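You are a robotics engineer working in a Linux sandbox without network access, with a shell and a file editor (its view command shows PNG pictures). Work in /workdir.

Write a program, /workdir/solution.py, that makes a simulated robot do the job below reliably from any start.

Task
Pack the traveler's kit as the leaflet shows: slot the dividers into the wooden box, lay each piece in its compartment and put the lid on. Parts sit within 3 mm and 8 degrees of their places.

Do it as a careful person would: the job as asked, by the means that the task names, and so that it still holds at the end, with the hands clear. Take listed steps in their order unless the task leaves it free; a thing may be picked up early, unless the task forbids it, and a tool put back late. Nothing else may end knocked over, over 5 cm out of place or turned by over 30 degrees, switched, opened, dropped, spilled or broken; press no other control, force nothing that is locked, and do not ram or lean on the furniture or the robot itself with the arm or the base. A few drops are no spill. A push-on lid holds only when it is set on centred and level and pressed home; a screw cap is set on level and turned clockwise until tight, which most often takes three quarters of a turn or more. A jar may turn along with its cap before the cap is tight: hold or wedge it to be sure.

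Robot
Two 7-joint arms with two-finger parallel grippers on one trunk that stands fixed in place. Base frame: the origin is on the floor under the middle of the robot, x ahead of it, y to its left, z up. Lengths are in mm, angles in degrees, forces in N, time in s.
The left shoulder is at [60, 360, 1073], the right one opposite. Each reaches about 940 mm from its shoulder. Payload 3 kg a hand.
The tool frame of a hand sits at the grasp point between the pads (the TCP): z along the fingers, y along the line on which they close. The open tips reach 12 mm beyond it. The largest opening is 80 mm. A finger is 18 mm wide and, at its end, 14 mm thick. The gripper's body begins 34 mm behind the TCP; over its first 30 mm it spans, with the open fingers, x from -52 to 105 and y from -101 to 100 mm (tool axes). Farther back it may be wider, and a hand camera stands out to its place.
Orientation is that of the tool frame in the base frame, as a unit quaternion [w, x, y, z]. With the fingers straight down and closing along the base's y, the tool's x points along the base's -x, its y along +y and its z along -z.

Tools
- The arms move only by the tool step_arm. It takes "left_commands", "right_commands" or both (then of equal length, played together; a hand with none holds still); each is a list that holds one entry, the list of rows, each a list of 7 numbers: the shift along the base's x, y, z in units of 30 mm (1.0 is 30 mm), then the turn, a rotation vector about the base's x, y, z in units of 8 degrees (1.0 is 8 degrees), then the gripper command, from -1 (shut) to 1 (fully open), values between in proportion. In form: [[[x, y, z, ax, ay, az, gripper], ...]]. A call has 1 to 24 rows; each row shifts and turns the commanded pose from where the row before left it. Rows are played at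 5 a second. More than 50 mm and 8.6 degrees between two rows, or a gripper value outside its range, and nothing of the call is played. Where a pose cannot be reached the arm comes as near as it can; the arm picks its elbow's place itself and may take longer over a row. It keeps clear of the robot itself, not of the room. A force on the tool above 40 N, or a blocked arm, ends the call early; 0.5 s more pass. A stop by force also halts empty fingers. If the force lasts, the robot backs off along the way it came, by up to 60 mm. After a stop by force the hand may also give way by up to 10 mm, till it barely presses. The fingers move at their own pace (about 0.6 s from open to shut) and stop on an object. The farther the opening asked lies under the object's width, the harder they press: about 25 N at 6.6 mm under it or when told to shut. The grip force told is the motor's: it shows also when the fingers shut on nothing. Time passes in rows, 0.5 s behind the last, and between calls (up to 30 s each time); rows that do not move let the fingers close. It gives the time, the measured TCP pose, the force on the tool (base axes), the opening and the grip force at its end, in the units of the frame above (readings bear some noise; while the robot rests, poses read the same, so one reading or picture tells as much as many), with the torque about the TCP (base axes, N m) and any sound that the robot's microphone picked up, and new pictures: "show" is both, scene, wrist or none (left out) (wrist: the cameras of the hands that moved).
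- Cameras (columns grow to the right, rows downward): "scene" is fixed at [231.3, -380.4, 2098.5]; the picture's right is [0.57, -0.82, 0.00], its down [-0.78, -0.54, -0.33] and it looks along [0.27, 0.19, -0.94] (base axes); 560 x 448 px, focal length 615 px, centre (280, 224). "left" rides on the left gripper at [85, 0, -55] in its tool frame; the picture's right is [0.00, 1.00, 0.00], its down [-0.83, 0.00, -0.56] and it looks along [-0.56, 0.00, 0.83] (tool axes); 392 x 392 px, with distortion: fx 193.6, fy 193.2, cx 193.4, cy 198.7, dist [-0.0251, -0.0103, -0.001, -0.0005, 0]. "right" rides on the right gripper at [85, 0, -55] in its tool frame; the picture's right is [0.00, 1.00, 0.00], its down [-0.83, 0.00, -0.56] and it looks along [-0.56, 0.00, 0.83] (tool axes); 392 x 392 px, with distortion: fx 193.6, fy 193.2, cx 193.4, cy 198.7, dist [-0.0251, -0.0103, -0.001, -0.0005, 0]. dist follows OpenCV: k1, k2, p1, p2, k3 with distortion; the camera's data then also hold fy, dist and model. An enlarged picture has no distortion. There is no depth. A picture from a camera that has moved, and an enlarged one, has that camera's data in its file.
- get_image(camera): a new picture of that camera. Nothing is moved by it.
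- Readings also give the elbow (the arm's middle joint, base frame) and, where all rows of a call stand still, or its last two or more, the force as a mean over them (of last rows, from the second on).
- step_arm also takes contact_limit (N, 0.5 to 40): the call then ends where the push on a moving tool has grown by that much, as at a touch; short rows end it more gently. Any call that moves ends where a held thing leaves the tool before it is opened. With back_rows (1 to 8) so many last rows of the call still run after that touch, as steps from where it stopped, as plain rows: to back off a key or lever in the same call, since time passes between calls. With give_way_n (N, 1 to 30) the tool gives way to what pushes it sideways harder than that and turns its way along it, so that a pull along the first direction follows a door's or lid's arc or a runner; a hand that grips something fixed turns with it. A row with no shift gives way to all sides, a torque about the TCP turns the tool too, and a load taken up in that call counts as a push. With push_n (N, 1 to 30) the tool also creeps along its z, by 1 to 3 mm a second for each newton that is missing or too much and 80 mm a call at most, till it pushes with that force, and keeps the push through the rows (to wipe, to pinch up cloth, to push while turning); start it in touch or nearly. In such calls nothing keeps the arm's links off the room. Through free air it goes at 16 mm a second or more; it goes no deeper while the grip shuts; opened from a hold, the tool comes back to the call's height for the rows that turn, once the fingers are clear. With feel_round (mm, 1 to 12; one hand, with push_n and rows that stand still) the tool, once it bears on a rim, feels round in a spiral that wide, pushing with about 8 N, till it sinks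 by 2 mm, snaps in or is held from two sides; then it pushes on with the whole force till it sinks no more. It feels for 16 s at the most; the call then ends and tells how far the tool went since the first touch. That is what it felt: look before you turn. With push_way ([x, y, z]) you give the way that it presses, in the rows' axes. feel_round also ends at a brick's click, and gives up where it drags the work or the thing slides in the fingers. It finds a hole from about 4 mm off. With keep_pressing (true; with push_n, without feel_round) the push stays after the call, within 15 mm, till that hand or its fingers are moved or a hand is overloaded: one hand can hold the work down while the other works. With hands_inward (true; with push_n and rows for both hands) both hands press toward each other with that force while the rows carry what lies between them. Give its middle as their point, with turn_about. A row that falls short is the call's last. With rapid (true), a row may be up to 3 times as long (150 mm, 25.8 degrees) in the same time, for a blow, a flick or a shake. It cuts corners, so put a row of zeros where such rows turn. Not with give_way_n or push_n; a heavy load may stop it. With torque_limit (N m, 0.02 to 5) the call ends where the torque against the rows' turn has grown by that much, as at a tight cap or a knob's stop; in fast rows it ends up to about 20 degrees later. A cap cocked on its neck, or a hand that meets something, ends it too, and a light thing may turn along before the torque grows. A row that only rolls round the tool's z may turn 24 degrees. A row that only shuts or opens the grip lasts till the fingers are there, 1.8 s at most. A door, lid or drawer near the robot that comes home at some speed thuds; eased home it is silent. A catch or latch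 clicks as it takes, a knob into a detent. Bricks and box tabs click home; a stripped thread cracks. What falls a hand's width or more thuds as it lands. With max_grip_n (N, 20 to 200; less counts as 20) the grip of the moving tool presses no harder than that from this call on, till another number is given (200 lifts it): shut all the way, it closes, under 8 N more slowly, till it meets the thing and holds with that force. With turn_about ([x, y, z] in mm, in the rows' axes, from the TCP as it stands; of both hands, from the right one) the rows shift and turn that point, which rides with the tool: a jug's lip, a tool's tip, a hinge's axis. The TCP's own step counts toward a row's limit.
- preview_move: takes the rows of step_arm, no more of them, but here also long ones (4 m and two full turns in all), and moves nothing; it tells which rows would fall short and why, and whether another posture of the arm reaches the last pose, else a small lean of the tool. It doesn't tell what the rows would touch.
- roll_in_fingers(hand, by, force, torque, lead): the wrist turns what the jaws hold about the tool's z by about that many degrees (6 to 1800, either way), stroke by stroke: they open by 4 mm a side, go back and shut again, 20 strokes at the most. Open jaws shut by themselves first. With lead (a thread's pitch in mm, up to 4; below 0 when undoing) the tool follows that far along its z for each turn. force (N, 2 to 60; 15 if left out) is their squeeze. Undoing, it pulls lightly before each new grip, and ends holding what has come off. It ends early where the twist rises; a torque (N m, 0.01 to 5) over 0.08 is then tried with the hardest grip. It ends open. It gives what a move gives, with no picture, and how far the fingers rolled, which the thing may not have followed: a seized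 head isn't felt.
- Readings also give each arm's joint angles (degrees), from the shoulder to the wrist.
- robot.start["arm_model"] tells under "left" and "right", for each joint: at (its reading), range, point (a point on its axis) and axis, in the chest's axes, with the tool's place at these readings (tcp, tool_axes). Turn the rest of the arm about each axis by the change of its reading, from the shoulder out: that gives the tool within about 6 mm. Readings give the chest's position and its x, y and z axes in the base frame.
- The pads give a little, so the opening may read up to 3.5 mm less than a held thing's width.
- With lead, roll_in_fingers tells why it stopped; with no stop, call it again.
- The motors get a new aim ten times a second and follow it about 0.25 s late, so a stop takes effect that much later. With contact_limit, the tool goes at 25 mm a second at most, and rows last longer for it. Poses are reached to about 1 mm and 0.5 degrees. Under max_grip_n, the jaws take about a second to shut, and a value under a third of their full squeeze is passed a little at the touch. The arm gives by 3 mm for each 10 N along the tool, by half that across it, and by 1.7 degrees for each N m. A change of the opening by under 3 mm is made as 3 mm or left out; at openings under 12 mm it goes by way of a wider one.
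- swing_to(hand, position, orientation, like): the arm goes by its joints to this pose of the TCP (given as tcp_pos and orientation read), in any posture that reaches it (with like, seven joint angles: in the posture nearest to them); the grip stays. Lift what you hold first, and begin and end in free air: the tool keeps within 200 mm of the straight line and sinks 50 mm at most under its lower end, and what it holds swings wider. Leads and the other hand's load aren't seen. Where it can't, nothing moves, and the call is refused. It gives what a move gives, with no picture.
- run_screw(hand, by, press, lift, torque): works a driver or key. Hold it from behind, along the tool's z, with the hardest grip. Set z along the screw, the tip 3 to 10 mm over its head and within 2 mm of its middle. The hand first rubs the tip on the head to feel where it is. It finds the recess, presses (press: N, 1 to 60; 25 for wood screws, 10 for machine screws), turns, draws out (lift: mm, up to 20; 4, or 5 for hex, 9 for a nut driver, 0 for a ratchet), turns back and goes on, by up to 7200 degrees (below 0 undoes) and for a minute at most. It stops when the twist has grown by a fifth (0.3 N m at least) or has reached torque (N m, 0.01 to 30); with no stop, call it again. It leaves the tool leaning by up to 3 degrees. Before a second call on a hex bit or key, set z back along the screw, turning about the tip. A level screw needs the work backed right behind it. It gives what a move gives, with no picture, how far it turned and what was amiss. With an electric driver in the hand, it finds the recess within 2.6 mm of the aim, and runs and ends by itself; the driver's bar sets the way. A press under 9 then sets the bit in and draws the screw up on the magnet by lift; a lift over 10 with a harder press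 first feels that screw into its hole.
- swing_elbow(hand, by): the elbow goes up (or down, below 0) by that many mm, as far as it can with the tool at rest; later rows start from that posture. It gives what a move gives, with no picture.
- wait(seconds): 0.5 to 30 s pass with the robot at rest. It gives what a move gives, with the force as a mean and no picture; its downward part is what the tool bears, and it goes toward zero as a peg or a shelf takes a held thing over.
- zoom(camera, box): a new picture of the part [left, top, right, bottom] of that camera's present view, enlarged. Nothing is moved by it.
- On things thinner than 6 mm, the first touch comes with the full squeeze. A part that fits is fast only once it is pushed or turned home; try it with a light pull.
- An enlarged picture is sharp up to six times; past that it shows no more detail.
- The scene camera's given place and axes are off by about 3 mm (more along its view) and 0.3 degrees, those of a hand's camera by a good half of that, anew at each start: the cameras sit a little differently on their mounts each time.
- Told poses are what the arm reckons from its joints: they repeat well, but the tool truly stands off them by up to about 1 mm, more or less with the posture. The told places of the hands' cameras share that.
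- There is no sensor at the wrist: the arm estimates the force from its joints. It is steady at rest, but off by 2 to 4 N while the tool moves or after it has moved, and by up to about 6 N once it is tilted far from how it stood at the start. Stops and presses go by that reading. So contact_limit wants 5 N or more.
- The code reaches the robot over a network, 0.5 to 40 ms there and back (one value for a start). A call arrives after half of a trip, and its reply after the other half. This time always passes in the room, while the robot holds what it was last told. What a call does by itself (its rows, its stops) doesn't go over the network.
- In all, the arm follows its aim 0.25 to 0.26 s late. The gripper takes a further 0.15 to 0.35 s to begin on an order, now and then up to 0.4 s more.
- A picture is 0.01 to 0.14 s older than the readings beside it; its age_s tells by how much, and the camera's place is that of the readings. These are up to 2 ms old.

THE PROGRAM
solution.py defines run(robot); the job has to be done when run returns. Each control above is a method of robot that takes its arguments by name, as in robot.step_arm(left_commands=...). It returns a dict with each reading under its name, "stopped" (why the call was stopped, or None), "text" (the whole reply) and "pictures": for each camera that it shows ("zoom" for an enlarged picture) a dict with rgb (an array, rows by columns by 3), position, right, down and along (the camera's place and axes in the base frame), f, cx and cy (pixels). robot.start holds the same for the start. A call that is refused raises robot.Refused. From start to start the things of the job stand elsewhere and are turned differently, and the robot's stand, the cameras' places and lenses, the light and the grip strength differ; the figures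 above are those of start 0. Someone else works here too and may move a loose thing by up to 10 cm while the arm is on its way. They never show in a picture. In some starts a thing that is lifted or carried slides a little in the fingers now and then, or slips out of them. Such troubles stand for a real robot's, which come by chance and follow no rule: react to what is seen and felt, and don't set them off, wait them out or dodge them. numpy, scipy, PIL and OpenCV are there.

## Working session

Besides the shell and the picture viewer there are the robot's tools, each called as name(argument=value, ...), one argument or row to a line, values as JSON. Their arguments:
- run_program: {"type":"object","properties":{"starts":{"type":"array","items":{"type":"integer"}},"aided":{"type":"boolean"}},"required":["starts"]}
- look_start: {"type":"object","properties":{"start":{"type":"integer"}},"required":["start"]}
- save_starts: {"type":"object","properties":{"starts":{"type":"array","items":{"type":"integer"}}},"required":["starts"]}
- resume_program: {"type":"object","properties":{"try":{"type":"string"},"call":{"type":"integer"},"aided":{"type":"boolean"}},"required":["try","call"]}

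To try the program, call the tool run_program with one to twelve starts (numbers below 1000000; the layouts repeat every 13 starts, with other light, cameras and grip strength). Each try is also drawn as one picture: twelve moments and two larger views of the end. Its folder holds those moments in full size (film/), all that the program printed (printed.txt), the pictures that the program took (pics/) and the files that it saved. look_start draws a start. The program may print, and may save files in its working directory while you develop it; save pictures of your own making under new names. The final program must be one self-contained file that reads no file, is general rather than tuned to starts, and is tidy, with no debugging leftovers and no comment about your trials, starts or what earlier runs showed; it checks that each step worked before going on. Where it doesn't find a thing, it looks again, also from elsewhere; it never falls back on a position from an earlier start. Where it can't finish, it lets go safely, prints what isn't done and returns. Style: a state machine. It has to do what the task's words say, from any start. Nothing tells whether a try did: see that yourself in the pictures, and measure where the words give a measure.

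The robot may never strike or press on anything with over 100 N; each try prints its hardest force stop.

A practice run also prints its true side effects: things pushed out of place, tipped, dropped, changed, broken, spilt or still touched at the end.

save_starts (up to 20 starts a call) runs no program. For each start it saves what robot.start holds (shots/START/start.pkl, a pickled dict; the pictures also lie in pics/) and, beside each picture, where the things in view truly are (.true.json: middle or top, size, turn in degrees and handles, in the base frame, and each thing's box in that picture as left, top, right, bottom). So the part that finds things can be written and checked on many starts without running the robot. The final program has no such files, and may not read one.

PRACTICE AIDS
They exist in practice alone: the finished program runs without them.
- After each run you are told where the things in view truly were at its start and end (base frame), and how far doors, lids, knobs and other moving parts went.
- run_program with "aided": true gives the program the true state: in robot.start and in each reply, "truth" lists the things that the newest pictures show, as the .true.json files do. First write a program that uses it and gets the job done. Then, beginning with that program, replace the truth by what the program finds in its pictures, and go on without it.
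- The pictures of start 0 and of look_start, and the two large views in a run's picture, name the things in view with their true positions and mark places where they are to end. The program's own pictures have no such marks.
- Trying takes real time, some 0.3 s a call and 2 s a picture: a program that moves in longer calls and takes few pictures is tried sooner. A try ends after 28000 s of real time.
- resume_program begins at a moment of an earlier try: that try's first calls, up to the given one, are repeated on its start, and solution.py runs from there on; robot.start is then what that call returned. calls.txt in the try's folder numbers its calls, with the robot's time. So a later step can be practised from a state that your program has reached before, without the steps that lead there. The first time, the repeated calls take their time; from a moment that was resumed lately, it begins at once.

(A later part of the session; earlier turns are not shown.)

```bash
cd /workdir; ls dev dev/t runs; wc -l dev/p*.py dev/dbg.py; cat dev/build.sh
```

```text
dev:
build.sh
d2.pkl
d3.pkl
d4.pkl
dbg.py
e1.py
e2.py
e3.py
e4.py
e5.py
e6.py
layouts.py
mont.py
p0.py
p1.py
p2.py
p3.py
p4.py
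p5.py
t
x0.py

dev/t:
box.py
col.py
dims.py
lib.py
plan.py
shapes.py
shapes2.py
surv.py

runs:
002_start2
003_start2
004_start2
005_start2
006_start2
007_start3
008_start0
008_start1
008_start10
008_start11
008_start2
008_start3
008_start4
008_start5
008_start6
008_start7
008_start8
008_start9
009_start0
   89 dev/p0.py
  155 dev/p1.py
  294 dev/p2.py
  337 dev/p3.py
  132 dev/p4.py
  331 dev/p5.py
   92 dev/dbg.py
 1430 total
#!/bin/bash
# usage: build.sh [final | dbg [experiment.py]]
cd /workdir/dev
if [ "$1" = final ]; then cat p[0-9].py > ../solution.py; else cat p[0-9].py dbg.py $2 > ../solution.py; fi
python3 -c "import ast;ast.parse(open('/workdir/solution.py').read())" && wc -l ../solution.py
```

```bash
cd /workdir; cat dev/p0*.py dev/p1*.py
```

```text
"""Packs the traveler's kit: dividers into the box, each piece into its compartment, lid on.

Lengths are in mm and angles in degrees. A pose is a 4 x 4 matrix in the base frame; a thing's
own frame lies in the middle of its underside, with x along its length.
"""
import copy
import itertools
from dataclasses import dataclass

import cv2
import numpy as np
from scipy.spatial.transform import Rotation

TABLE = 740.0
UP = np.array([0.0, 0.0, 1.0])


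# --------------------------------------------------------------------------------- geometry

def frame(position=(0, 0, 0), yaw=0.0, pitch=0.0, roll=0.0):
    pose = np.eye(4)
    pose[:3, :3] = Rotation.from_euler("ZYX", [yaw, pitch, roll], degrees=True).as_matrix()
    pose[:3, 3] = position
    return pose


def shifted(pose, by):
    """The pose moved along the base's axes."""
    pose = pose.copy()
    pose[:3, 3] += by
    return pose


def apply(pose, points):
    return np.asarray(points, float) @ pose[:3, :3].T + pose[:3, 3]


def inverse(pose):
    return np.linalg.inv(pose)


def yaw_of(pose):
    return float(np.degrees(np.arctan2(pose[1, 0], pose[0, 0])))


def lean_of(pose):
    return float(np.degrees(np.arccos(np.clip(abs(pose[2, 2]), 0, 1))))


def wrap(angle, period=360.0):
    return (angle + period / 2) % period - period / 2


def heading(angle):
    angle = np.radians(angle)
    return np.stack([np.cos(angle), np.sin(angle), 0 * angle], -1)


def rotation_vector(matrix):
    return Rotation.from_matrix(matrix).as_rotvec(degrees=True)


def rotation_matrix(vector):
    return Rotation.from_rotvec(vector, degrees=True).as_matrix()


def unit(vectors):
    return vectors / np.maximum(np.linalg.norm(vectors, axis=-1, keepdims=True), 1e-9)


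def grid(*axes):
    return np.stack(np.meshgrid(*axes, indexing="ij"), -1).reshape(-1, len(axes)).astype(float)


def span(low, high, step):
    return np.linspace(low, high, int(np.ceil(abs(high - low) / step)) + 1)


def oblong(length, width, x=0.0, y=0.0):
    return np.array([[-1, -1], [1, -1], [1, 1], [-1, 1]]) * [length / 2, width / 2] + [x, y]


def disc(diameter, x=0.0, y=0.0):
    return heading(np.arange(0, 360, 7.5))[:, :2] * diameter / 2 + [x, y]


def at_height(outline, z):
    return np.column_stack([outline, np.full(len(outline), float(z))])


# ------------------------------------------------------------------------------- the things

def rim(outline, z, step, side=1, face=1):
    """Edge points round an outline, as rows of point, tangent and the normals of the two faces there.

    side is 1 for an outer wall and -1 for an inner one; face is 1 for a top edge and -1 for a foot.
    """
    legs = np.roll(outline, -1, axis=0) - outline
    ends = np.concatenate([[0], np.cumsum(np.linalg.norm(legs, axis=1))])
    if len(outline) == 4:
        way = np.concatenate([np.linspace(a, b, 2 * max(int((b - a) / step), 4) + 1)[1::2]
                              for a, b in zip(ends, ends[1:])])
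    else:
        way = np.arange(step / 2, ends[-1], step)
    leg = np.searchsorted(ends, way) - 1
    tangents = unit(legs[leg])
    points = outline[leg] + tangents * (way - ends[leg])[:, None]
    return np.hstack([at_height(points, z), at_height(tangents, 0),
                      at_height(side * tangents[:, ::-1] * [1, -1], 0), at_height(0 * points, face)])


def prism(outline, height, step):
    """The edges of a body that stands on this outline."""
    edges = [rim(outline, height, step), rim(outline, 0, 2 * step, face=-1)]
    if len(outline) == 4:
        edges += [[[x, y, z, *UP, np.sign(x), 0, 0, 0, np.sign(y), 0]]
                  for x, y in outline for z in np.linspace(2, height - 2, 6)]
    return np.vstack(edges)


def block(length, width, top, x=0.0, y=0.0, bottom=0.0):
    return x, y, length, width, bottom, top


@dataclass
class Kind:
    """What a thing looks like.

    patches: (outline, colour, weight) in the plane at the height face; each is painted over those before.
    turn: the turn after which the patches repeat, 0 for a round thing.
    marks: lines of points across a detail that tells one end from the other.
    """
    size: tuple
    edges: np.ndarray
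    face: float
    patches: list
    turn: float = 180.0
    round: bool = False
    blocks: list = None
    marks: list = ()

    def __post_init__(self):
        self.blocks = self.blocks or [block(*self.size)]

    def outline(self, margin=0.0):
        length, width = self.size[0] + 2 * margin, self.size[1] + 2 * margin
        return disc(length) if self.round else oblong(length, width)


def flat_piece(size, colour, edges=(), patches=(), marks=()):
    outline = oblong(*size[:2])
    return Kind(size, np.vstack([prism(outline, size[2], 1.5), *edges]), size[2],
                [(oblong(size[0] + 18, size[1] + 18), colour, -1), (outline, colour, 1), *patches], marks=marks)


def tape(colour):
    edges = np.vstack([prism(disc(35), 15, 1.2), rim(disc(26), 15, 1.2, side=-1)])
    patches = [(disc(52), colour, -1), (disc(35), colour, 1.2), (disc(22), colour, -0.4)]
    return Kind((35, 35, 15), edges, 15, patches, turn=0, round=True)


def tin(colour):
    radii = np.array([170, 169, 166, 163, 161, 159, 159, 158, 157, 156, 157, 159, 164, 168, 169, 166, 161, 156,
                      156, 167, 179, 175, 166, 164, 163, 163, 164, 165, 164, 162, 158, 156, 155, 158, 164, 168])
    seal = heading(np.arange(0, 360, 10))[:, :2] * radii[:, None] / 10
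    edges = np.vstack([prism(disc(40), 13, 1.5), rim(seal, 13.7, 0.8)])
    return Kind((40, 40, 16), edges, 14, [(disc(50), colour, -1.3), (disc(32), colour, 1)], turn=0, round=True)


def divider(length, notches=()):
    patches = [(oblong(length + 14, 20), "wood", -1), (oblong(length, 5), "wood", 1)]
    return Kind((length, 3, 22), prism(oblong(length, 3), 22, 2.5), 22, patches,
                marks=[grid(span(x - 5, x + 5, 0.4), [0], [22]) for x in notches])


def key():
    bow = disc(1) * [15, 18.5] + [30.5, 0]
    hole = disc(1) * [10, 13.5] + [30.5, 0]
    edges = np.vstack([rim(oblong(50, 4.3, -14.5), 2.5, 1.2), rim(bow, 2.5, 1), rim(hole, 2.5, 1, side=-1),
                       rim(oblong(7, 6, -33, -5.1), 3, 1)])
    patches = [(oblong(92, 30), "wood", -1), (oblong(78, 5), "wood", 1), (bow, "wood", 1), (hole, "wood", -1)]
    return Kind((78, 20, 5), edges, 2.5, patches, turn=360,
                blocks=[block(78, 5, 5), block(16, 19, 4, 30.5), block(8, 7, 4, -33, -5)])


FLOOR, RIB_TOP, RIM, LIP = 5.0, 26.0, 40.0, 6.0
CROSS_SLOTS = (-45.0, 24.0)
WALLS = [block(237, 6, RIM, 0, 70.5), block(237, 6, RIM, 0, -70.5),
         block(6, 147, RIM, 115.5), block(6, 147, RIM, -115.5)]
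RIBS = [block(12, 5, RIB_TOP, x, y) for x in CROSS_SLOTS for y in (-65, 65)]
RIBS += [block(5, 12, RIB_TOP, x) for x in (-110, 110)]
KNOB, KNOB_TOP = 22.0, 32.0

KINDS = {
    "box": Kind((237, 147, RIM),
                np.vstack([rim(oblong(237, 147), RIM, 4), rim(oblong(225, 135), RIM, 4, side=-1),
                           rim(oblong(225, 135), FLOOR, 7, side=-1, face=-1)]),
                20, [(oblong(275, 185), "red", -1), (oblong(222, 132), "red", 1.4)],
                blocks=[*WALLS, *RIBS, block(237, 147, FLOOR)],
                marks=[grid(span(x - 8, x + 8, 0.5), [y], [RIB_TOP]) for x in CROSS_SLOTS for y in (-64.5, 64.5)]),
    "lid": Kind((237, 147, 11), np.vstack([rim(oblong(237, 147), 11, 4), rim(oblong(214, 124), 11, 4)]),
                11, [(oblong(262, 172), "wood", -0.5), (oblong(237, 147), "wood", 1), (oblong(214, 124), "wood", -0.5),
                     (oblong(214, 124), "white", 0.5)],
                blocks=[block(237, 147, 11), block(KNOB, KNOB, KNOB_TOP)]),
    "divider rest": Kind((110, 100, 12),
                         np.vstack([rim(oblong(110, 100), 4, 3), rim(oblong(12, 100, -40), 12, 3),
                                    rim(oblong(12, 100, 40), 12, 3)]),
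                         8, [(oblong(140, 130), "wood", -1), (oblong(110, 100), "wood", 1.2)],
                         blocks=[block(110, 100, 4), block(12, 100, 12, -40), block(12, 100, 12, 40)]),
    "key rest": Kind((70, 32, 11),
                     np.vstack([rim(oblong(70, 32), 3, 2), rim(oblong(8, 31, -27), 11, 2), rim(oblong(8, 31, 27), 11, 2)]),
                     7, [(oblong(92, 52), "wood", -1), (oblong(70, 32), "wood", 1)],
                     blocks=[block(70, 32, 3), block(8, 32, 11, -27), block(8, 32, 11, 27)]),
    "long divider": divider(224, CROSS_SLOTS),
    "first short divider": divider(134),
    "second short divider": divider(134),
    "bee tin": tin("wood"),
    "tree tin": tin("green"),
    "teal tape": tape("teal"),
    "stamp box": flat_piece((46, 33, 16), "blue", [rim(oblong(19.3, 25.4, x), 16, 2) for x in (-10.7, 10.7)],
                            [(oblong(39, 24), "blue", -0.3)]),
    "pink tickets": flat_piece((64, 32, 16), "pink", marks=[grid([x], span(-8, 8, 0.4), [16]) for x in (-24, -23)]),
    "manila tags": flat_piece((70, 35, 15), "yellow", marks=[grid([-27], span(-7, 7, 0.4), [15])]),
    "red tape": tape("red"),
    "key": key(),
}

PLACES = {  # in the box's frame, in the leaflet's order
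    "long divider": frame((0, 0, FLOOR)),
    "first short divider": frame((CROSS_SLOTS[0], 0, FLOOR), 90),
    "second short divider": frame((CROSS_SLOTS[1], 0, FLOOR), 90),
    "bee tin": frame((-79.5, 34.5, FLOOR)),
    "tree tin": frame((-79.5, -34.5, FLOOR)),
    "teal tape": frame((-10.5, 34.5, FLOOR)),
    "stamp box": frame((-10.5, -34.5, FLOOR)),
    "pink tickets": frame((69, 34.5, FLOOR)),
    "manila tags": frame((69, -34.5, FLOOR)),
    "red tape": frame((-10.5, 34.5, FLOOR + 15)),
    "key": frame((69.5, -34.5, FLOOR + 15)),
    "lid": frame((0, 0, RIM - LIP)),
}
DIVIDERS = list(PLACES)[:3]
PIECES = list(PLACES)[3:-1]
```

```bash
cd /workdir; cat dev/p2*.py
```

```text
# ----------------------------------------------------------------------------------- seeing

CAMERA_PLACE = np.array([85.0, 0.0, -55.0])
GREY = np.array([-0.02, -0.11])
HUES = {  # hue, its tolerance, least and greatest saturation, in log colour ratios
    "red": (-5, 13, 0.7, 9), "pink": (15, 17, 0.27, 0.72), "wood": (-50, 26, 0.17, 9),
    "yellow": (-67, 11, 0.3, 9), "green": (-145, 18, 0.22, 9), "teal": (180, 17, 0.3, 9),
    "blue": (130, 24, 0.2, 9),
}


def soft_step(value, width):
    return np.clip(0.5 + value / (2 * width), 0, 1)


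def finger_blocks(opening):
    """The fingers as blocks (x, y, length, width, bottom, top) in the tool frame."""
    layers = ((-0.3, 15.5, -5, 13), (1, 25, -18, -5), (7, 35, -36, -18))
    return [(0, side * (opening + inner + outer) / 2, 21, outer - inner, low, high)
            for side in (-1, 1) for inner, outer, low, high in layers]


def blocked(eye, points, pose, blocks):
    """Which of the points the blocks at this pose hide from the eye."""
    back = inverse(pose)
    eye, rays = apply(back, eye), apply(back, points) - apply(back, eye)
    rays = np.where(np.abs(rays) < 1e-6, 1e-6, rays)
    hidden = np.zeros(len(points), bool)
    for x, y, length, width, bottom, top in blocks:
        first = (np.array([x - length / 2, y - width / 2, bottom]) - eye) / rays
        second = (np.array([x + length / 2, y + width / 2, top]) - eye) / rays
        enter, leave = np.minimum(first, second).max(1), np.maximum(first, second).min(1)
        hidden |= (enter + 0.003 < leave) & (enter < 0.993) & (leave > 0)
    return hidden


class View:
    """An enlarged picture of a hand camera, with the state of that hand."""

    def __init__(self, picture, tool, opening, mount):
        self.tool, self.opening, self.mount = tool, opening, mount
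        self.told = np.eye(4)
        self.told[:3] = np.array([picture[k] for k in ("right", "down", "along", "position")]).T
        self.focal, self.centre = picture["f"], np.array([picture["cx"], picture["cy"]])
        light = np.log(cv2.GaussianBlur(picture["rgb"].astype(np.float32), (0, 0), 0.7) + 12)
        self.tones = np.dstack([light.mean(2), light[..., 0] - light[..., 1], light[..., 2] - light[..., 1]])
        self.size = np.array(self.tones.shape[1::-1])
        plain = self.tones[np.linalg.norm(self.tones[..., 1:] - GREY, axis=-1) < 0.16]
        self.grey = np.median(plain, axis=0) if len(plain) > 5000 else np.float32([4.8, *GREY])

    def camera(self, mount=None):
        """The camera's pose, corrected by how it truly sits on its mount."""
        seat = self.tool @ frame(CAMERA_PLACE)
        return seat @ (self.mount if mount is None else mount) @ inverse(seat) @ self.told

    def project(self, points, mount=None):
        local = apply(inverse(self.camera(mount)), points)
        return self.focal * local[:, :2] / np.maximum(local[:, 2:], 1e-3) + self.centre

    def shows(self, points, screens=()):
        """Which points lie in the picture, clear of the fingers and of the (pose, blocks) screens."""
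        pixels = self.project(points)
        seen = ((pixels > 3) & (pixels < self.size - 4)).all(1)
        for pose, blocks in [(self.tool, finger_blocks(self.opening)), *screens]:
            seen[seen] = ~blocked(self.camera()[:3, 3], points[seen], pose, blocks)
        return seen

    def sample(self, pixels, image=None):
        image = self.tones if image is None else image
        count = pixels.size // 2
        rows = np.resize(np.clip(pixels, -9, 9999).astype(np.float32), (count // 1000 + 1, 1000, 2))
        values = cv2.remap(image, rows, None, cv2.INTER_LINEAR, borderMode=cv2.BORDER_REPLICATE)
        return values.reshape(-1, *image.shape[2:])[:count].reshape(pixels.shape[:-1] + image.shape[2:])

    def colour(self, name):
        """For each pixel, how much it is of that colour, from 0 to 1."""
        chroma = self.tones[..., 1:] - self.grey[1:]
        saturation = np.linalg.norm(chroma, axis=-1)
        if name in HUES:
            hue, tolerance, least, most = HUES[name]
            off = np.abs(wrap(np.degrees(np.arctan2(chroma[..., 1], chroma[..., 0])) - hue))
            return soft_step(tolerance - off, 5) * soft_step(np.minimum(saturation - least, most - saturation), 0.06)
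        return soft_step(0.2 - saturation, 0.05) * soft_step(self.tones[..., 0] - self.grey[0] - 0.25, 0.1)


def edge_profiles(view, pixels, normals, reach):
    """How sharply the picture changes along each normal, at every half pixel within reach."""
    steps = np.arange(-reach - 1, reach + 1.1, 0.5)
    across = pixels[:, None] + steps[:, None] * normals[:, None]
    along = normals[:, None, ::-1] * [1, -1]
    tones = sum(view.sample(across + side * along) for side in (-1.5, 0, 1.5)) / 3
    change = np.linalg.norm((tones[:, 4:] - tones[:, :-4]) * [1.0, 1.3, 1.3], axis=-1).astype(np.float32)
    return np.maximum(change - 0.8 * cv2.blur(change, (21, 1)), 0)


def facing(edges, eye):
    sight = unit(eye - edges[:, :3])
    return np.maximum((edges[:, 6:9] * sight).sum(1), (edges[:, 9:] * sight).sum(1)) > 0.06


def edge_evidence(views, edges, place, values, screens, radius):
    """Edge profiles at the model's visible edge points, and how each value shifts these points."""
    profiles, slopes = [], []
    for view in views:
        pose, mount = place(view, values)
        points = apply(pose, edges[:, :3])
        keep = facing(edges, apply(inverse(pose), view.camera()[:3, 3])) & view.shows(points, screens(pose))
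        if not keep.any():
            continue
        pixels = view.project(points[keep], mount)
        tangents = view.project(apply(pose, edges[keep, :3] + 0.1 * edges[keep, 3:6]), mount) - pixels
        normals = unit(tangents)[:, ::-1] * [1, -1]
        columns = []
        for nudge in np.eye(len(values)) * 0.01:
            pose, mount = place(view, values + nudge)
            columns.append(((view.project(apply(pose, edges[keep, :3]), mount) - pixels) * normals).sum(1) / 0.01)
        slopes.append(np.column_stack(columns))
        profiles.append(edge_profiles(view, pixels, normals, radius))
    if not slopes:
        return np.zeros((0, 4 * radius + 1), np.float32), np.zeros((0, len(values)))
    return np.vstack(profiles), np.vstack(slopes)


def best_shift(profiles, slopes, ranges):
    """The change of the values, within their ranges, that lays most model points on edges."""
    random = np.random.default_rng(0)
    strength = profiles / (profiles + 0.06)
    count, middle = len(profiles), profiles.shape[1] // 2
    scale = np.minimum(np.sqrt((slopes ** 2).mean(0)) * ranges, middle / 2)
    trials = random.uniform(-1, 1, (2500, len(ranges)))
    trials[0] = 0
    for blur in np.geomspace(max(scale.max() / 10, 1.0), 0.6, 5):
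        smooth = cv2.GaussianBlur(strength, (0, 1), 2 * blur)
        index = np.rint(2 * (trials * ranges) @ slopes.T).astype(int) + middle
        scores = smooth[np.arange(count), np.clip(index, 0, 2 * middle)].mean(1)
        best = trials[np.argsort(-scores)[:60]]
        spread = random.normal(size=(1200, len(ranges))) * np.minimum(blur / np.maximum(scale, 1e-6), 0.4)
        trials = np.clip(np.vstack([best, np.tile(best, (20, 1)) + spread]), -1, 1)
    return best[0] * ranges


def align(views, edges, place, ranges, screens=lambda pose: ()):
    """Finds the values for which place(view, values) -> (pose, mount) lays the edges on the pictures.

    Returns them with the share of the visible edge points that the pictures bear out.
    """
    ranges = np.asarray(ranges, float)
    values = np.zeros(len(ranges))
    profiles, slopes = edge_evidence(views, edges, place, values, screens, 60)
    if len(slopes) < 20:
        return values, 0.0
    values += best_shift(profiles, slopes, ranges)
    for radius in (3, 2, 2):
        profiles, slopes = edge_evidence(views, edges, place, values, screens, radius)
        if len(slopes) < 20:
            return values, 0.0
        peaks = np.maximum(profiles - 0.6 * profiles.max(1, keepdims=True), 0) + 1e-9
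        offsets = peaks @ np.linspace(-radius, radius, profiles.shape[1]) / peaks.sum(1)
        strength = profiles.max(1) / (profiles.max(1) + 0.06)
        change = np.zeros(len(values))
        for _ in range(4):
            weights = strength ** 2 / (1 + ((offsets - slopes @ change) / 0.6) ** 2)
            stiffness = 4 / ranges ** 2
            change = np.linalg.solve(slopes.T @ (slopes * weights[:, None]) + np.diag(stiffness),
                                     slopes.T @ (weights * offsets) - stiffness * values)
        values += change
    return values, float(np.mean((np.abs(offsets - slopes @ change) < 1.0) & (strength > 0.33)))



CELL = 2.0
CORNER = np.array([480.0, -720.0])
SHAPE = (280, 560)


def cell_points(z):
    return at_height(grid(np.arange(SHAPE[0]), np.arange(SHAPE[1])) * CELL + CORNER, z)


def paint(raster, outline, value, corner=CORNER, cell=CELL):
    corners = np.rint((outline[:, :2] - corner)[:, ::-1] / cell * 16).astype(np.int32)
    return cv2.fillPoly(raster, [corners], float(value), shift=4)


def footprint(name, pose, margin=0.0):
    return apply(pose, at_height(KINDS[name].outline(margin), 0))[:, :2]


def colour_map(views, colour, z):
    """How much of that colour the pictures show in each cell of the level plane at z."""
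    points = cell_points(z)
    total, count = np.zeros((2, len(points)), np.float32)
    for view in views:
        seen = view.shows(points)
        total[seen] += view.sample(view.project(points[seen]), view.colour(colour))
        count += seen
    return (total / np.maximum(count, 1)).reshape(SHAPE)


def search(views, kind, allowed, base=TABLE):
    """The level pose, with its middle in an allowed cell, at which the patches match best, and the match."""
    maps = {colour: colour_map(views, colour, base + kind.face) for colour in {p[1] for p in kind.patches}}
    half = int(max(np.linalg.norm(p[0], axis=1).max() for p in kind.patches) / CELL) + 2
    best = (-np.inf, None)
    for yaw in np.arange(0, kind.turn, 3 if kind.size[0] > 100 else 7.5) if kind.turn else [0.0]:
        match = 0
        for colour, plane in maps.items():
            weights = np.zeros((2 * half + 1,) * 2, np.float32)
            for outline, _, weight in [p for p in kind.patches if p[1] == colour]:
                paint(weights, apply(frame(yaw=yaw), at_height(outline, 0)), weight, -half * CELL)
            for weight in set(np.unique(weights)) - {0}:
                weights[weights == weight] /= (weights == weight).sum()
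            match = match + cv2.filter2D(plane, -1, weights, borderType=cv2.BORDER_CONSTANT)
        match = np.where(allowed, match, -9)
        cell = np.unravel_index(match.argmax(), SHAPE)
        if match[cell] > best[0]:
            best = float(match[cell]), frame((*(CORNER + CELL * np.array(cell)), base), yaw)
    return best[1], best[0]


def border(plane, starts, towards, sideways):
    """The line through one of the starts past which the plane's value rises most, as a pose and the rise.

    The pose's x points across the line, in about the direction towards.
    """
    best = (-np.inf, None)
    for yaw in towards + np.arange(-12, 12.1, 1.0):
        offsets = apply(frame(yaw=yaw), grid([-10, -6, -2, 2, 6, 10], sideways, [0]))[:, :2]
        cells = np.rint((starts[:, None] + offsets - CORNER) / CELL).astype(int).clip(0, np.array(SHAPE) - 1)
        values = plane[cells[..., 0], cells[..., 1]].reshape(len(starts), 2, -1).mean(2)
        rise = values[:, 1] - values[:, 0]
        if rise.max() > best[0]:
            best = float(rise.max()), frame((*starts[rise.argmax()], TABLE), yaw)
    return best[1], best[0]


def fit(views, name, pose, shift=4.0, turn=4.0, rise=0.0, lean=0.0, screens=()):
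    """The pose near the given one that fits the pictures best, and how well it does."""
    kind = KINDS[name]
    ranges = np.maximum([shift, shift, rise, turn, lean, lean], 1e-3)
    free = ranges > 1e-3
    middle = frame((0, 0, kind.face))

    def place(_, values):
        change = np.zeros(6)
        change[free] = values
        return pose @ middle @ frame(change[:3], *change[3:]) @ inverse(middle), None

    own = WALLS if name == "box" else []
    values, quality = align(views, kind.edges, place, ranges[free], lambda at: [(at, own), *screens])
    return place(None, values)[0], quality


def end_sign(views, name, pose):
    """Above 0 if the pictures show the thing lying this way round, below 0 if the other way."""
    def evidence(at):
        if name == "stamp box":  # the stamp at +x is the bluer one
            lines = [grid(span(5, 16, 1), span(-9, 9, 1), [16])]
            measure = lambda tones: tones[:, 2].mean() + 0.5 * tones[:, 1].mean()
        else:
            lines = KINDS[name].marks
            measure = lambda tones: np.abs(tones[4:] - 2 * tones[2:-2] + tones[:-4]).mean()
        screens = [(at, WALLS)] if name == "box" else []
        values = [measure(view.sample(view.project(apply(at, line)))) for view in views for line in lines
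                  if view.shows(apply(at, line), screens).all()]
        return np.mean(values) if values else np.nan
    return float(np.nan_to_num(evidence(pose) - evidence(pose @ frame(yaw=180))))


def identify(views, name, pose, shift, screens=()):
    """Like fit, but also finds which way round the thing lies."""
    if "tin" in name:
        pose, _ = fit(views, name, pose, shift, 0, screens=screens)
        tries = [fit(views, name, pose @ frame(yaw=yaw), 1.5, 12, screens=screens) for yaw in range(0, 360, 18)]
        return max(tries, key=lambda found: found[1])
    if name == "key":
        tries = [fit(views, name, pose @ frame(yaw=yaw), shift, 8, 1.5, screens=screens) for yaw in (0, 180)]
        return max(tries, key=lambda found: found[1])
    pose, quality = fit(views, name, pose, shift, 6 if KINDS[name].turn else 0, screens=screens)
    if (KINDS[name].marks or name == "stamp box") and end_sign(views, name, pose) < 0:
        pose = pose @ frame(yaw=180)
    return pose, quality


def calibrate(views, name, pose):
    """From pictures of one thing with the hand turned differently: its pose and how the camera truly sits."""
    def place(_, values):
        return pose @ frame((*values[:2], 0), values[2]), frame(values[3:6], *values[6:])

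    own = WALLS if name == "box" else []
    values, quality = align(views, KINDS[name].edges, place, [5, 5, 2, 7, 7, 7, 0.5, 0.5, 0.5], lambda at: [(at, own)])
    return *place(None, values), quality
```

```bash
cd /workdir; cat dev/p3*.py
```

```text
# --------------------------------------------------------------------------------- planning

SHOULDERS = {"left": np.array([60.0, 360.0, 1073.0]), "right": np.array([60.0, -360.0, 1073.0])}
WRIST_REACH, WRIST_OFFSET, HAND_LENGTH = 719.0, 88.0, 207.0
WRIST_MIDDLE, WRIST_RANGE = -45.0, 164.0
FINGERS_DOWN = np.diag([-1.0, 1.0, -1.0])
TIP, PAD = 12.0, 5.0
WALL_GAP = 24.0

HOLDS = {  # how far the fingertips reach down from a thing's top, and how far over its place it is let go
    "bee tin": (9, 10), "tree tin": (9, 10), "teal tape": (7, 6), "red tape": (8, 1),
    "stamp box": (6, 9), "pink tickets": (6, 9), "manila tags": (6, 12), "key": (6.5, 2),
    **{name: (11, 0) for name in DIVIDERS},
}


def tool_poses(tips, yaws, tilts=0.0):
    """Poses with the pads over the tips and their lowest edge at that height; tilt is about the closing line."""
    yaws, tilts, _ = np.broadcast_arrays(np.atleast_1d(yaws), tilts, np.atleast_2d(tips)[:, 0])
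    tools = np.tile(np.eye(4), (len(yaws), 1, 1))
    turns = Rotation.from_euler("ZY", np.column_stack([yaws, -tilts]), degrees=True)
    tools[:, :3, :3] = turns.as_matrix() @ FINGERS_DOWN
    tools[:, :3, 3] = tips - PAD * tools[:, :3, 2] * [1, 1, 0]
    tools[:, 2, 3] += -TIP * tools[:, 2, 2] + 9 * np.abs(tools[:, 2, 0])
    return tools


def wrist_of(hand, tools):
    """The wrist's centre and the last joint's turn from the middle of its range."""
    axis = tools[..., :3, 2]
    flange = tools[..., :3, 3] - HAND_LENGTH * axis
    out = flange - SHOULDERS[hand]
    out = unit(out - (out * axis).sum(-1, keepdims=True) * axis)
    turn = np.degrees(np.arctan2((out * tools[..., :3, 1]).sum(-1), -(out * tools[..., :3, 0]).sum(-1)))
    return flange - WRIST_OFFSET * out, wrap(turn - WRIST_MIDDLE)


def strain(hand, tools, spare=0.0):
    """How hard the poses are for the arm: 0 where they are easy, infinite where they are out of its range."""
    centre, turn = wrist_of(hand, tools)
    slack = WRIST_REACH - np.linalg.norm(centre - SHOULDERS[hand], axis=-1)
    play = WRIST_RANGE - np.abs(turn)
    cost = np.maximum(1 - slack / 15, 0) + np.maximum(1 - play / 60, 0)
    return np.where((slack > 1 + spare) & (play > 10 + spare), cost, np.inf)


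def hand_points(opening):
    """Points on the surface of the hand, in the tool frame."""
    def shell(x, y, z):
        points = grid(span(*x, 6), span(*y, 6), span(*z, 6))
        return points[np.isin(points[:, 0], x) | np.isin(points[:, 1], y) | (points[:, 2] == z[1])]

    finger = grid(span(-9, 9, 4.5), span(0, 1, 0.34), span(-34, TIP, 4))
    finger[:, 1] = opening / 2 + finger[:, 1] * (14.3 + 0.6 * np.maximum(-3.7 - finger[:, 2], 0))
    link = [at_height(disc(96), z) for z in (-110, -150, -210)]
    return np.vstack([finger, finger * [1, -1, 1], shell((-22, 22), (-101, 101), (-76, -34)),
                      shell((-52, -22), (-16, 16), (-80, -44)), shell((22, 108), (-22, 22), (-80, -45)),
                      grid([-30, 30], [-98, 98], [-90, -110]), grid([-25, 25], [-95], [-110, -150]), *link])


def clear(relief, hand, tools, opening):
    """Which poses keep the hand and the wrist above the relief."""
    def above(points):
        cells = np.rint((points[..., :2] - CORNER) / CELL).astype(int).clip(0, np.array(SHAPE) - 1)
        return (points[..., 2] > relief[cells[..., 0], cells[..., 1]]).all(-1)

    points = hand_points(opening) @ tools[:, :3, :3].transpose(0, 2, 1) + tools[:, None, :3, 3]
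    ball = 62 * unit(grid([-1, 0, 1], [-1, 0, 1], [-1, 0]))
    return above(points) & above(wrist_of(hand, tools)[0][:, None] + ball)


@dataclass
class Move:
    """One way to move a thing: where the tool takes it and where it leaves it."""
    hand: str
    take: np.ndarray
    leave: np.ndarray
    opening: float
    cost: float
    twist: float = 0.0


class World:
    """Where the things were last seen, and what the arms can do with them from there."""

    def __init__(self, poses, borders):
        self.poses, self.borders = poses, borders
        points = cell_points(TABLE)
        past = {side: apply(inverse(pose), points)[:, 0].reshape(SHAPE) for side, pose in borders.items()}
        self.inset = -np.max(list(past.values()), axis=0)
        self.room = np.float32(TABLE + 1 + np.clip(1.5 * (past["far"] + 4), 0, 300) + 999 * (past["right"] > WALL_GAP))

    def having(self, **poses):
        """A copy in which some things stand elsewhere, or with None are gone."""
        other = copy.copy(self)
        other.poses = {name: pose for name, pose in {**self.poses, **poses}.items() if pose is not None}
        return other

    def without(self, *names):
        return self.having(**dict.fromkeys(names))

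    def place(self, name):
        return self.poses["box"] @ PLACES[name]

    def relief(self, margin):
        """For each cell, the height that the hand has to keep above."""
        solids = []
        for name, pose in self.poses.items():
            for x, y, length, width, bottom, top in KINDS[name].blocks:
                grown = length + 2 * margin, width + 2 * margin
                outline = disc(grown[0]) if KINDS[name].round else oblong(*grown, x, y)
                corners = apply(pose, np.vstack([at_height(outline, bottom), at_height(outline, top)]))
                solids.append((corners[:, 2].max() + 2, cv2.convexHull(np.float32(corners[:, :2]))[:, 0]))
        relief = np.zeros(SHAPE, np.float32)
        for top, outline in sorted(solids, key=lambda solid: solid[0]):
            paint(relief, outline, top)
        return np.maximum(relief, self.room)

    def effort(self, hand, tools, opening, spare=0.0):
        """The strain of the poses, raised where the hand passes close to something and infinite where it hits."""
        cost = strain(hand, tools, spare)
        for margin, penalty in ((2.5 + spare / 2, np.inf), (7, 0.7)):
            open_ones = np.flatnonzero(np.isfinite(cost))
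            if len(open_ones):
                cost[open_ones[~clear(self.relief(margin), hand, tools[open_ones], opening)]] += penalty
        return cost

    def packing(self, name, spare=0.0):
        """The best way to take a thing straight to its place in the box, or None."""
        pose = self.poses[name]
        hand = "left" if name == "lid" else "right"
        holds, opening = packing_holds(name)
        takes, leaves = np.array([pose @ frame(yaw=yaw) for yaw in own_turns(name)]), self.place(name)
        takes = (takes[:, None] @ holds).reshape(-1, 4, 4)
        leaves = np.tile(leaves @ holds, (len(takes) // len(holds), 1, 1))
        cost = self.without(*self.poses).effort(hand, leaves, opening, spare) + np.abs(takes[:, 2, 0]) * 5
        open_ones = np.isfinite(cost)
        cost[open_ones] += self.without(name).effort(hand, takes[open_ones], opening, spare)
        best = cost.argmin()
        return Move(hand, takes[best], leaves[best], opening, cost[best]) if np.isfinite(cost[best]) else None

    def fetching(self, name, spare=0.0):
        """The ways to take a piece off the table, however awkward, as (cost, tool, opening, twist), best first.

        twist is how far the closing jaws will turn the piece.
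        """
        kind, pose, ways = KINDS[name], self.poses[name], []
        length, width, height = kind.size
        if kind.round:
            sides = [(np.arange(0, 360, 10), 0, length + 10, (-5, 0, 5))]
        elif name == "key":
            sides = [(np.array([0, 180]), 0, 22, (-8, 0, 8))]
        else:
            sides = [(turn + np.array([0, 180]), twist,
                      across * np.cos(np.radians(twist)) + 18 * np.sin(np.radians(abs(twist))) + 10,
                      span(-along / 2 + 11, along / 2 - 11, 12) if twist == 0 else (-5, 0, 5))
                     for turn, along, across in ((0, length, width), (90, width, length))
                     for twist in (0, -12, 12, -24, 24)]
        others = self.without(name)
        for turns, twist, opening, offsets in sides:
            if opening > 80:
                continue
            turn, tilt, offset, depth = grid(turns + twist, np.arange(-45, 46, 3), offsets, (0, 4)).T
            tip = max(pose[2, 3] + height - 13, TABLE + 2.5) if name != "key" else max(pose[2, 3] - 2, TABLE + 1.2)
            tips = at_height(pose[:2, 3] + offset[:, None] * heading(yaw_of(pose) + turn)[:, :2], tip)
            tips[:, 2] += depth * (name != "key")
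            tools = tool_poses(tips, yaw_of(pose) + turn, tilt)
            cost = np.abs(tilt) / 12 + np.abs(offset) / (6 if kind.round else 20) + depth / 8 + abs(twist) / 12
            cost += strain("right", tools, spare)
            chosen = np.argsort(cost)[:500]
            chosen = chosen[np.isfinite(cost[chosen])]
            cost = cost[chosen] + others.effort("right", tools[chosen], opening, spare)
            ways += [(c, tool, opening, twist) for c, tool in zip(cost, tools[chosen]) if np.isfinite(c)]
        return sorted(ways, key=lambda way: way[0])

    def staging(self, name, later=None):
        """A way to move a piece to a free spot from which it can be packed, or None.

        later is the box's pose to come, whose way there has to stay free.
        """
        ways = self.fetching(name)
        if not ways:
            return None
        cost, take, opening, twist = ways[0]
        held = inverse(take) @ self.poses[name] @ frame(yaw=twist)
        others = self.without(name)
        then = others if later is None else others.having(box=later)
        free = np.uint8((others.relief(0) < TABLE + 2) & (self.inset > 0))
        for pose in [] if later is None else between(self.poses["box"], later):
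            paint(free, footprint("box", pose), 0)
        room = cv2.distanceTransform(free, cv2.DIST_L2, 5)[::5, ::5].ravel() * CELL - KINDS[name].size[0] / 2
        spots = cell_points(TABLE).reshape(*SHAPE, 3)[::5, ::5].reshape(-1, 3)
        far = np.linalg.norm(spots[:, :2] - SHOULDERS["right"][:2], axis=1)
        merit = np.minimum(room, 45) - 0.05 * np.linalg.norm(spots - self.poses[name][:3, 3], axis=1)
        merit[(room < 14) | (far > 775) | (far < 570 + 4 * lean_of(take)) | (spots[:, 1] > 0)] = -np.inf
        for _ in range(40):
            spot = spots[merit.argmax()]
            if not np.isfinite(merit.max()):
                break
            merit[np.linalg.norm(spots - spot, axis=1) < 25] = -np.inf
            turns = np.array([0, -15, 15, -30, 30] + ([] if lean_of(take) > 10 else [-60, 60, -90, 90, -135, 135]))
            turns = turns + bearing("right", spot) - bearing("right", take[:3, 3])
            poses = np.array([frame(spot, yaw_of(self.poses[name]) + twist + turn) for turn in turns])
            leaves = poses @ inverse(held)
            leaves[:, 2, 3] += np.maximum(TABLE + 1.5 - lowest_tip(leaves), 0)
            costs = others.effort("right", leaves, opening, 3) + np.arange(len(turns)) * 0.05
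            for i in np.argsort(costs)[:4]:
                if np.isfinite(costs[i]) and then.having(**{name: poses[i]}).packing(name, 5):
                    return Move("right", take, leaves[i], opening, cost + costs[i], twist)
        return None

    def sliding(self, goal):
        """The best way to pull the box by a wall to the goal, or None."""
        box = self.poses["box"]
        spots = [(x, 70.5 * side, 0) for x in (-80, -40, 0, 40, 80) for side in (-1, 1)]
        spots += [(115.5 * side, y, 90) for y in (-35, 0, 35) for side in (-1, 1)]
        spots = np.vstack([spots, spots + np.array([0, 0, 180])])
        holds = tool_poses(at_height(spots[:, :2], RIM - 11), spots[:, 2])
        takes, leaves = box @ holds, goal @ holds
        pull = unit(leaves[:, :2, 3] - takes[:, :2, 3])
        arm = takes[:, :2, 3] - box[:2, 3]
        cost = np.abs(arm[:, 0] * pull[:, 1] - arm[:, 1] * pull[:, 0]) / 60 + np.linalg.norm(arm, axis=1) / 100
        cost += self.without("box").effort("right", takes, 24) + self.without("box").effort("right", leaves, 24)
        cost[np.abs(wrist_of("right", takes)[1] - wrist_of("right", leaves)[1]) > 120] = np.inf
        best = cost.argmin()
        return Move("right", takes[best], leaves[best], 24, cost[best]) if np.isfinite(cost[best]) else None

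    def serves(self, names, spare=0.0):
        """Whether, with the box where it is, each of these things can be got to its place."""
        return all(self.packing(name, spare) for name in names if name not in PIECES) and not self.hindered(names, spare)

    def hindered(self, names, spare=0.0):
        """The pieces among these that can't be taken or can't be laid in, whatever other pieces are cleared away."""
        def able(name):
            laying = strain("right", self.place(name) @ packing_holds(name)[0], spare).min()
            alone = self.without(*(other for other in PIECES if other != name))
            return np.isfinite(laying) and (alone.packing(name) or alone.fetching(name))
        return [name for name in names if name in PIECES and not able(name)]

    def box_goal(self, names):
        """Where to pull the box so that it serves these things, with the pieces to clear away first, or None."""
        box = self.poses["box"]
        steps = grid(np.arange(-152, 81, 8), np.arange(-140, 141, 10), np.arange(-45, 46, 5))
        goals = np.tile(box, (len(steps), 1, 1))
        goals[:, :3, :3] = Rotation.from_euler("z", steps[:, 2], degrees=True).as_matrix() @ box[:3, :3]
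        goals[:, :2, 3] += steps[:, :2]
        way = np.linalg.norm(steps[:, :2], axis=1)
        cost = way / 100 + np.abs(steps[:, 2]) / 50 + 0.5 * (way > 47) + 0.5 * (np.abs(steps[:, 2]) > 27)
        for name in names:
            hand, holds = ("left" if name == "lid" else "right"), packing_holds(name)[0]
            if name not in PIECES:
                starts = np.array([self.poses[name] @ frame(yaw=yaw) @ holds for yaw in own_turns(name)])
                holds = holds[np.isfinite(strain(hand, starts)).any(0)]
            open_ones = np.flatnonzero(np.isfinite(cost))
            least = np.full(len(open_ones), np.inf)
            for hold in holds:
                least = np.minimum(least, strain(hand, goals[open_ones] @ (PLACES[name] @ hold), 5) + 5 * abs(hold[2, 0]))
            cost[open_ones] += least * (0.5 if name == "lid" else 0.15)
        steps, goals, cost = (array[np.isfinite(cost)] for array in (steps, goals, cost))
        corners = goals[:, None, :3, :3] @ at_height(KINDS["box"].outline(), 0)[..., None]
        cells = np.rint((corners[..., :2, 0] + goals[:, None, :2, 3] - CORNER) / CELL).astype(int)
        cells = cells.clip(0, np.array(SHAPE) - 1)
        cost[self.inset[cells[..., 0], cells[..., 1]].min(1) < 12] = np.inf
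        in_way = {name: swept(box, steps, name, pose) for name, pose in self.poses.items()
                  if name != "box" and not inside(box, pose)}
        for name, hit in in_way.items():
            cost[hit] += 1.5 if name in PIECES and name != "key" and self.fetching(name) else np.inf
        for _ in range(60):
            if not len(cost) or not np.isfinite(cost.min()):
                break
            best = cost.argmin()
            cleared = [name for name, hit in in_way.items() if hit[best]]
            then = self.having(box=goals[best], **dict.fromkeys(cleared))
            rest = [name for name in names if name not in cleared]
            if all(then.packing(name, 3) for name in rest if name not in PIECES):
                stuck = then.hindered(rest, 3)
                if "key" not in stuck and all(self.fetching(name) for name in stuck) and self.without(*cleared).sliding(goals[best]):
                    return goals[best], cleared + stuck
            cost[(np.abs(steps - steps[best]) < (9, 11, 6)).all(1)] = np.inf
        return None


def bearing(hand, point):
    return float(np.degrees(np.arctan2(*(point[1::-1] - SHOULDERS[hand][1::-1]))))


def lowest_tip(tools):
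    return tools[..., 2, 3] + TIP * tools[..., 2, 2] - 9 * np.abs(tools[..., 2, 0])


def inside(box, pose):
    return bool((np.abs(apply(inverse(box), pose[:3, 3])[:2]) < (118, 73)).all())


def between(start, end, count=6):
    turn = wrap(yaw_of(end) - yaw_of(start))
    return [frame(start[:3, 3] + share * (end[:3, 3] - start[:3, 3]), yaw_of(start) + share * turn)
            for share in np.linspace(0, 1, count)]


def swept(box, steps, name, pose):
    """For each step (x, y, turn) of the box, whether it comes too close to that thing on its way."""
    points = apply(pose, rim(KINDS[name].outline(), 0, 8)[:, :3])[:, :2] - box[:2, 3]
    points = np.vstack([points, footprint(name, pose)[:4] - box[:2, 3]])

    def gap(moved):
        way = heading(yaw_of(box) + moved[:, 2])
        x, y = (points - moved[:, None, :2]).transpose(2, 0, 1)
        along, across = x * way[:, :1] + y * way[:, 1:2], y * way[:, :1] - x * way[:, 1:2]
        return np.maximum(np.abs(along) - 118.5, np.abs(across) - 73.5).min(1)

    least = min(8.0, gap(np.zeros((1, 3)))[0] - 1.5)
    return np.any([gap(steps * share) < least for share in (0.15, 0.3, 0.5, 0.75, 1)], axis=0)


def own_turns(name):
    """The turns that leave a thing looking the same."""
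    if "tape" in name:
        return np.arange(0, 360, 15)
    return (0, 180) if "short" in name or name == "lid" else (0,)


def packing_holds(name):
    """The tool poses, in a thing's own frame, with which it can be set into the box, and the opening for them."""
    length, width, height = KINDS[name].size
    if name == "lid":
        yaws, tilts = grid(np.arange(0, 360, 10), (0, -8, -16, -22, -28, -34)).T
        return tool_poses((0, 0, KNOB_TOP - 16), yaws, tilts), KNOB + 16
    tip = height - HOLDS[name][0]
    if name in DIVIDERS:
        yaws, tilts = grid((0, 180), (0, -6, 6, -12, -18)).T
        return tool_poses(heading(yaws) * (86 - length / 2) + (0, 0, tip), yaws, tilts), 16
    if KINDS[name].round:
        return tool_poses((0, 0, tip), (45, 135, 225, 315)), length + 10
    return tool_poses((1 if name == "key" else 0, 0, tip), (0, 180)), 14 if name == "key" else width + 10
```

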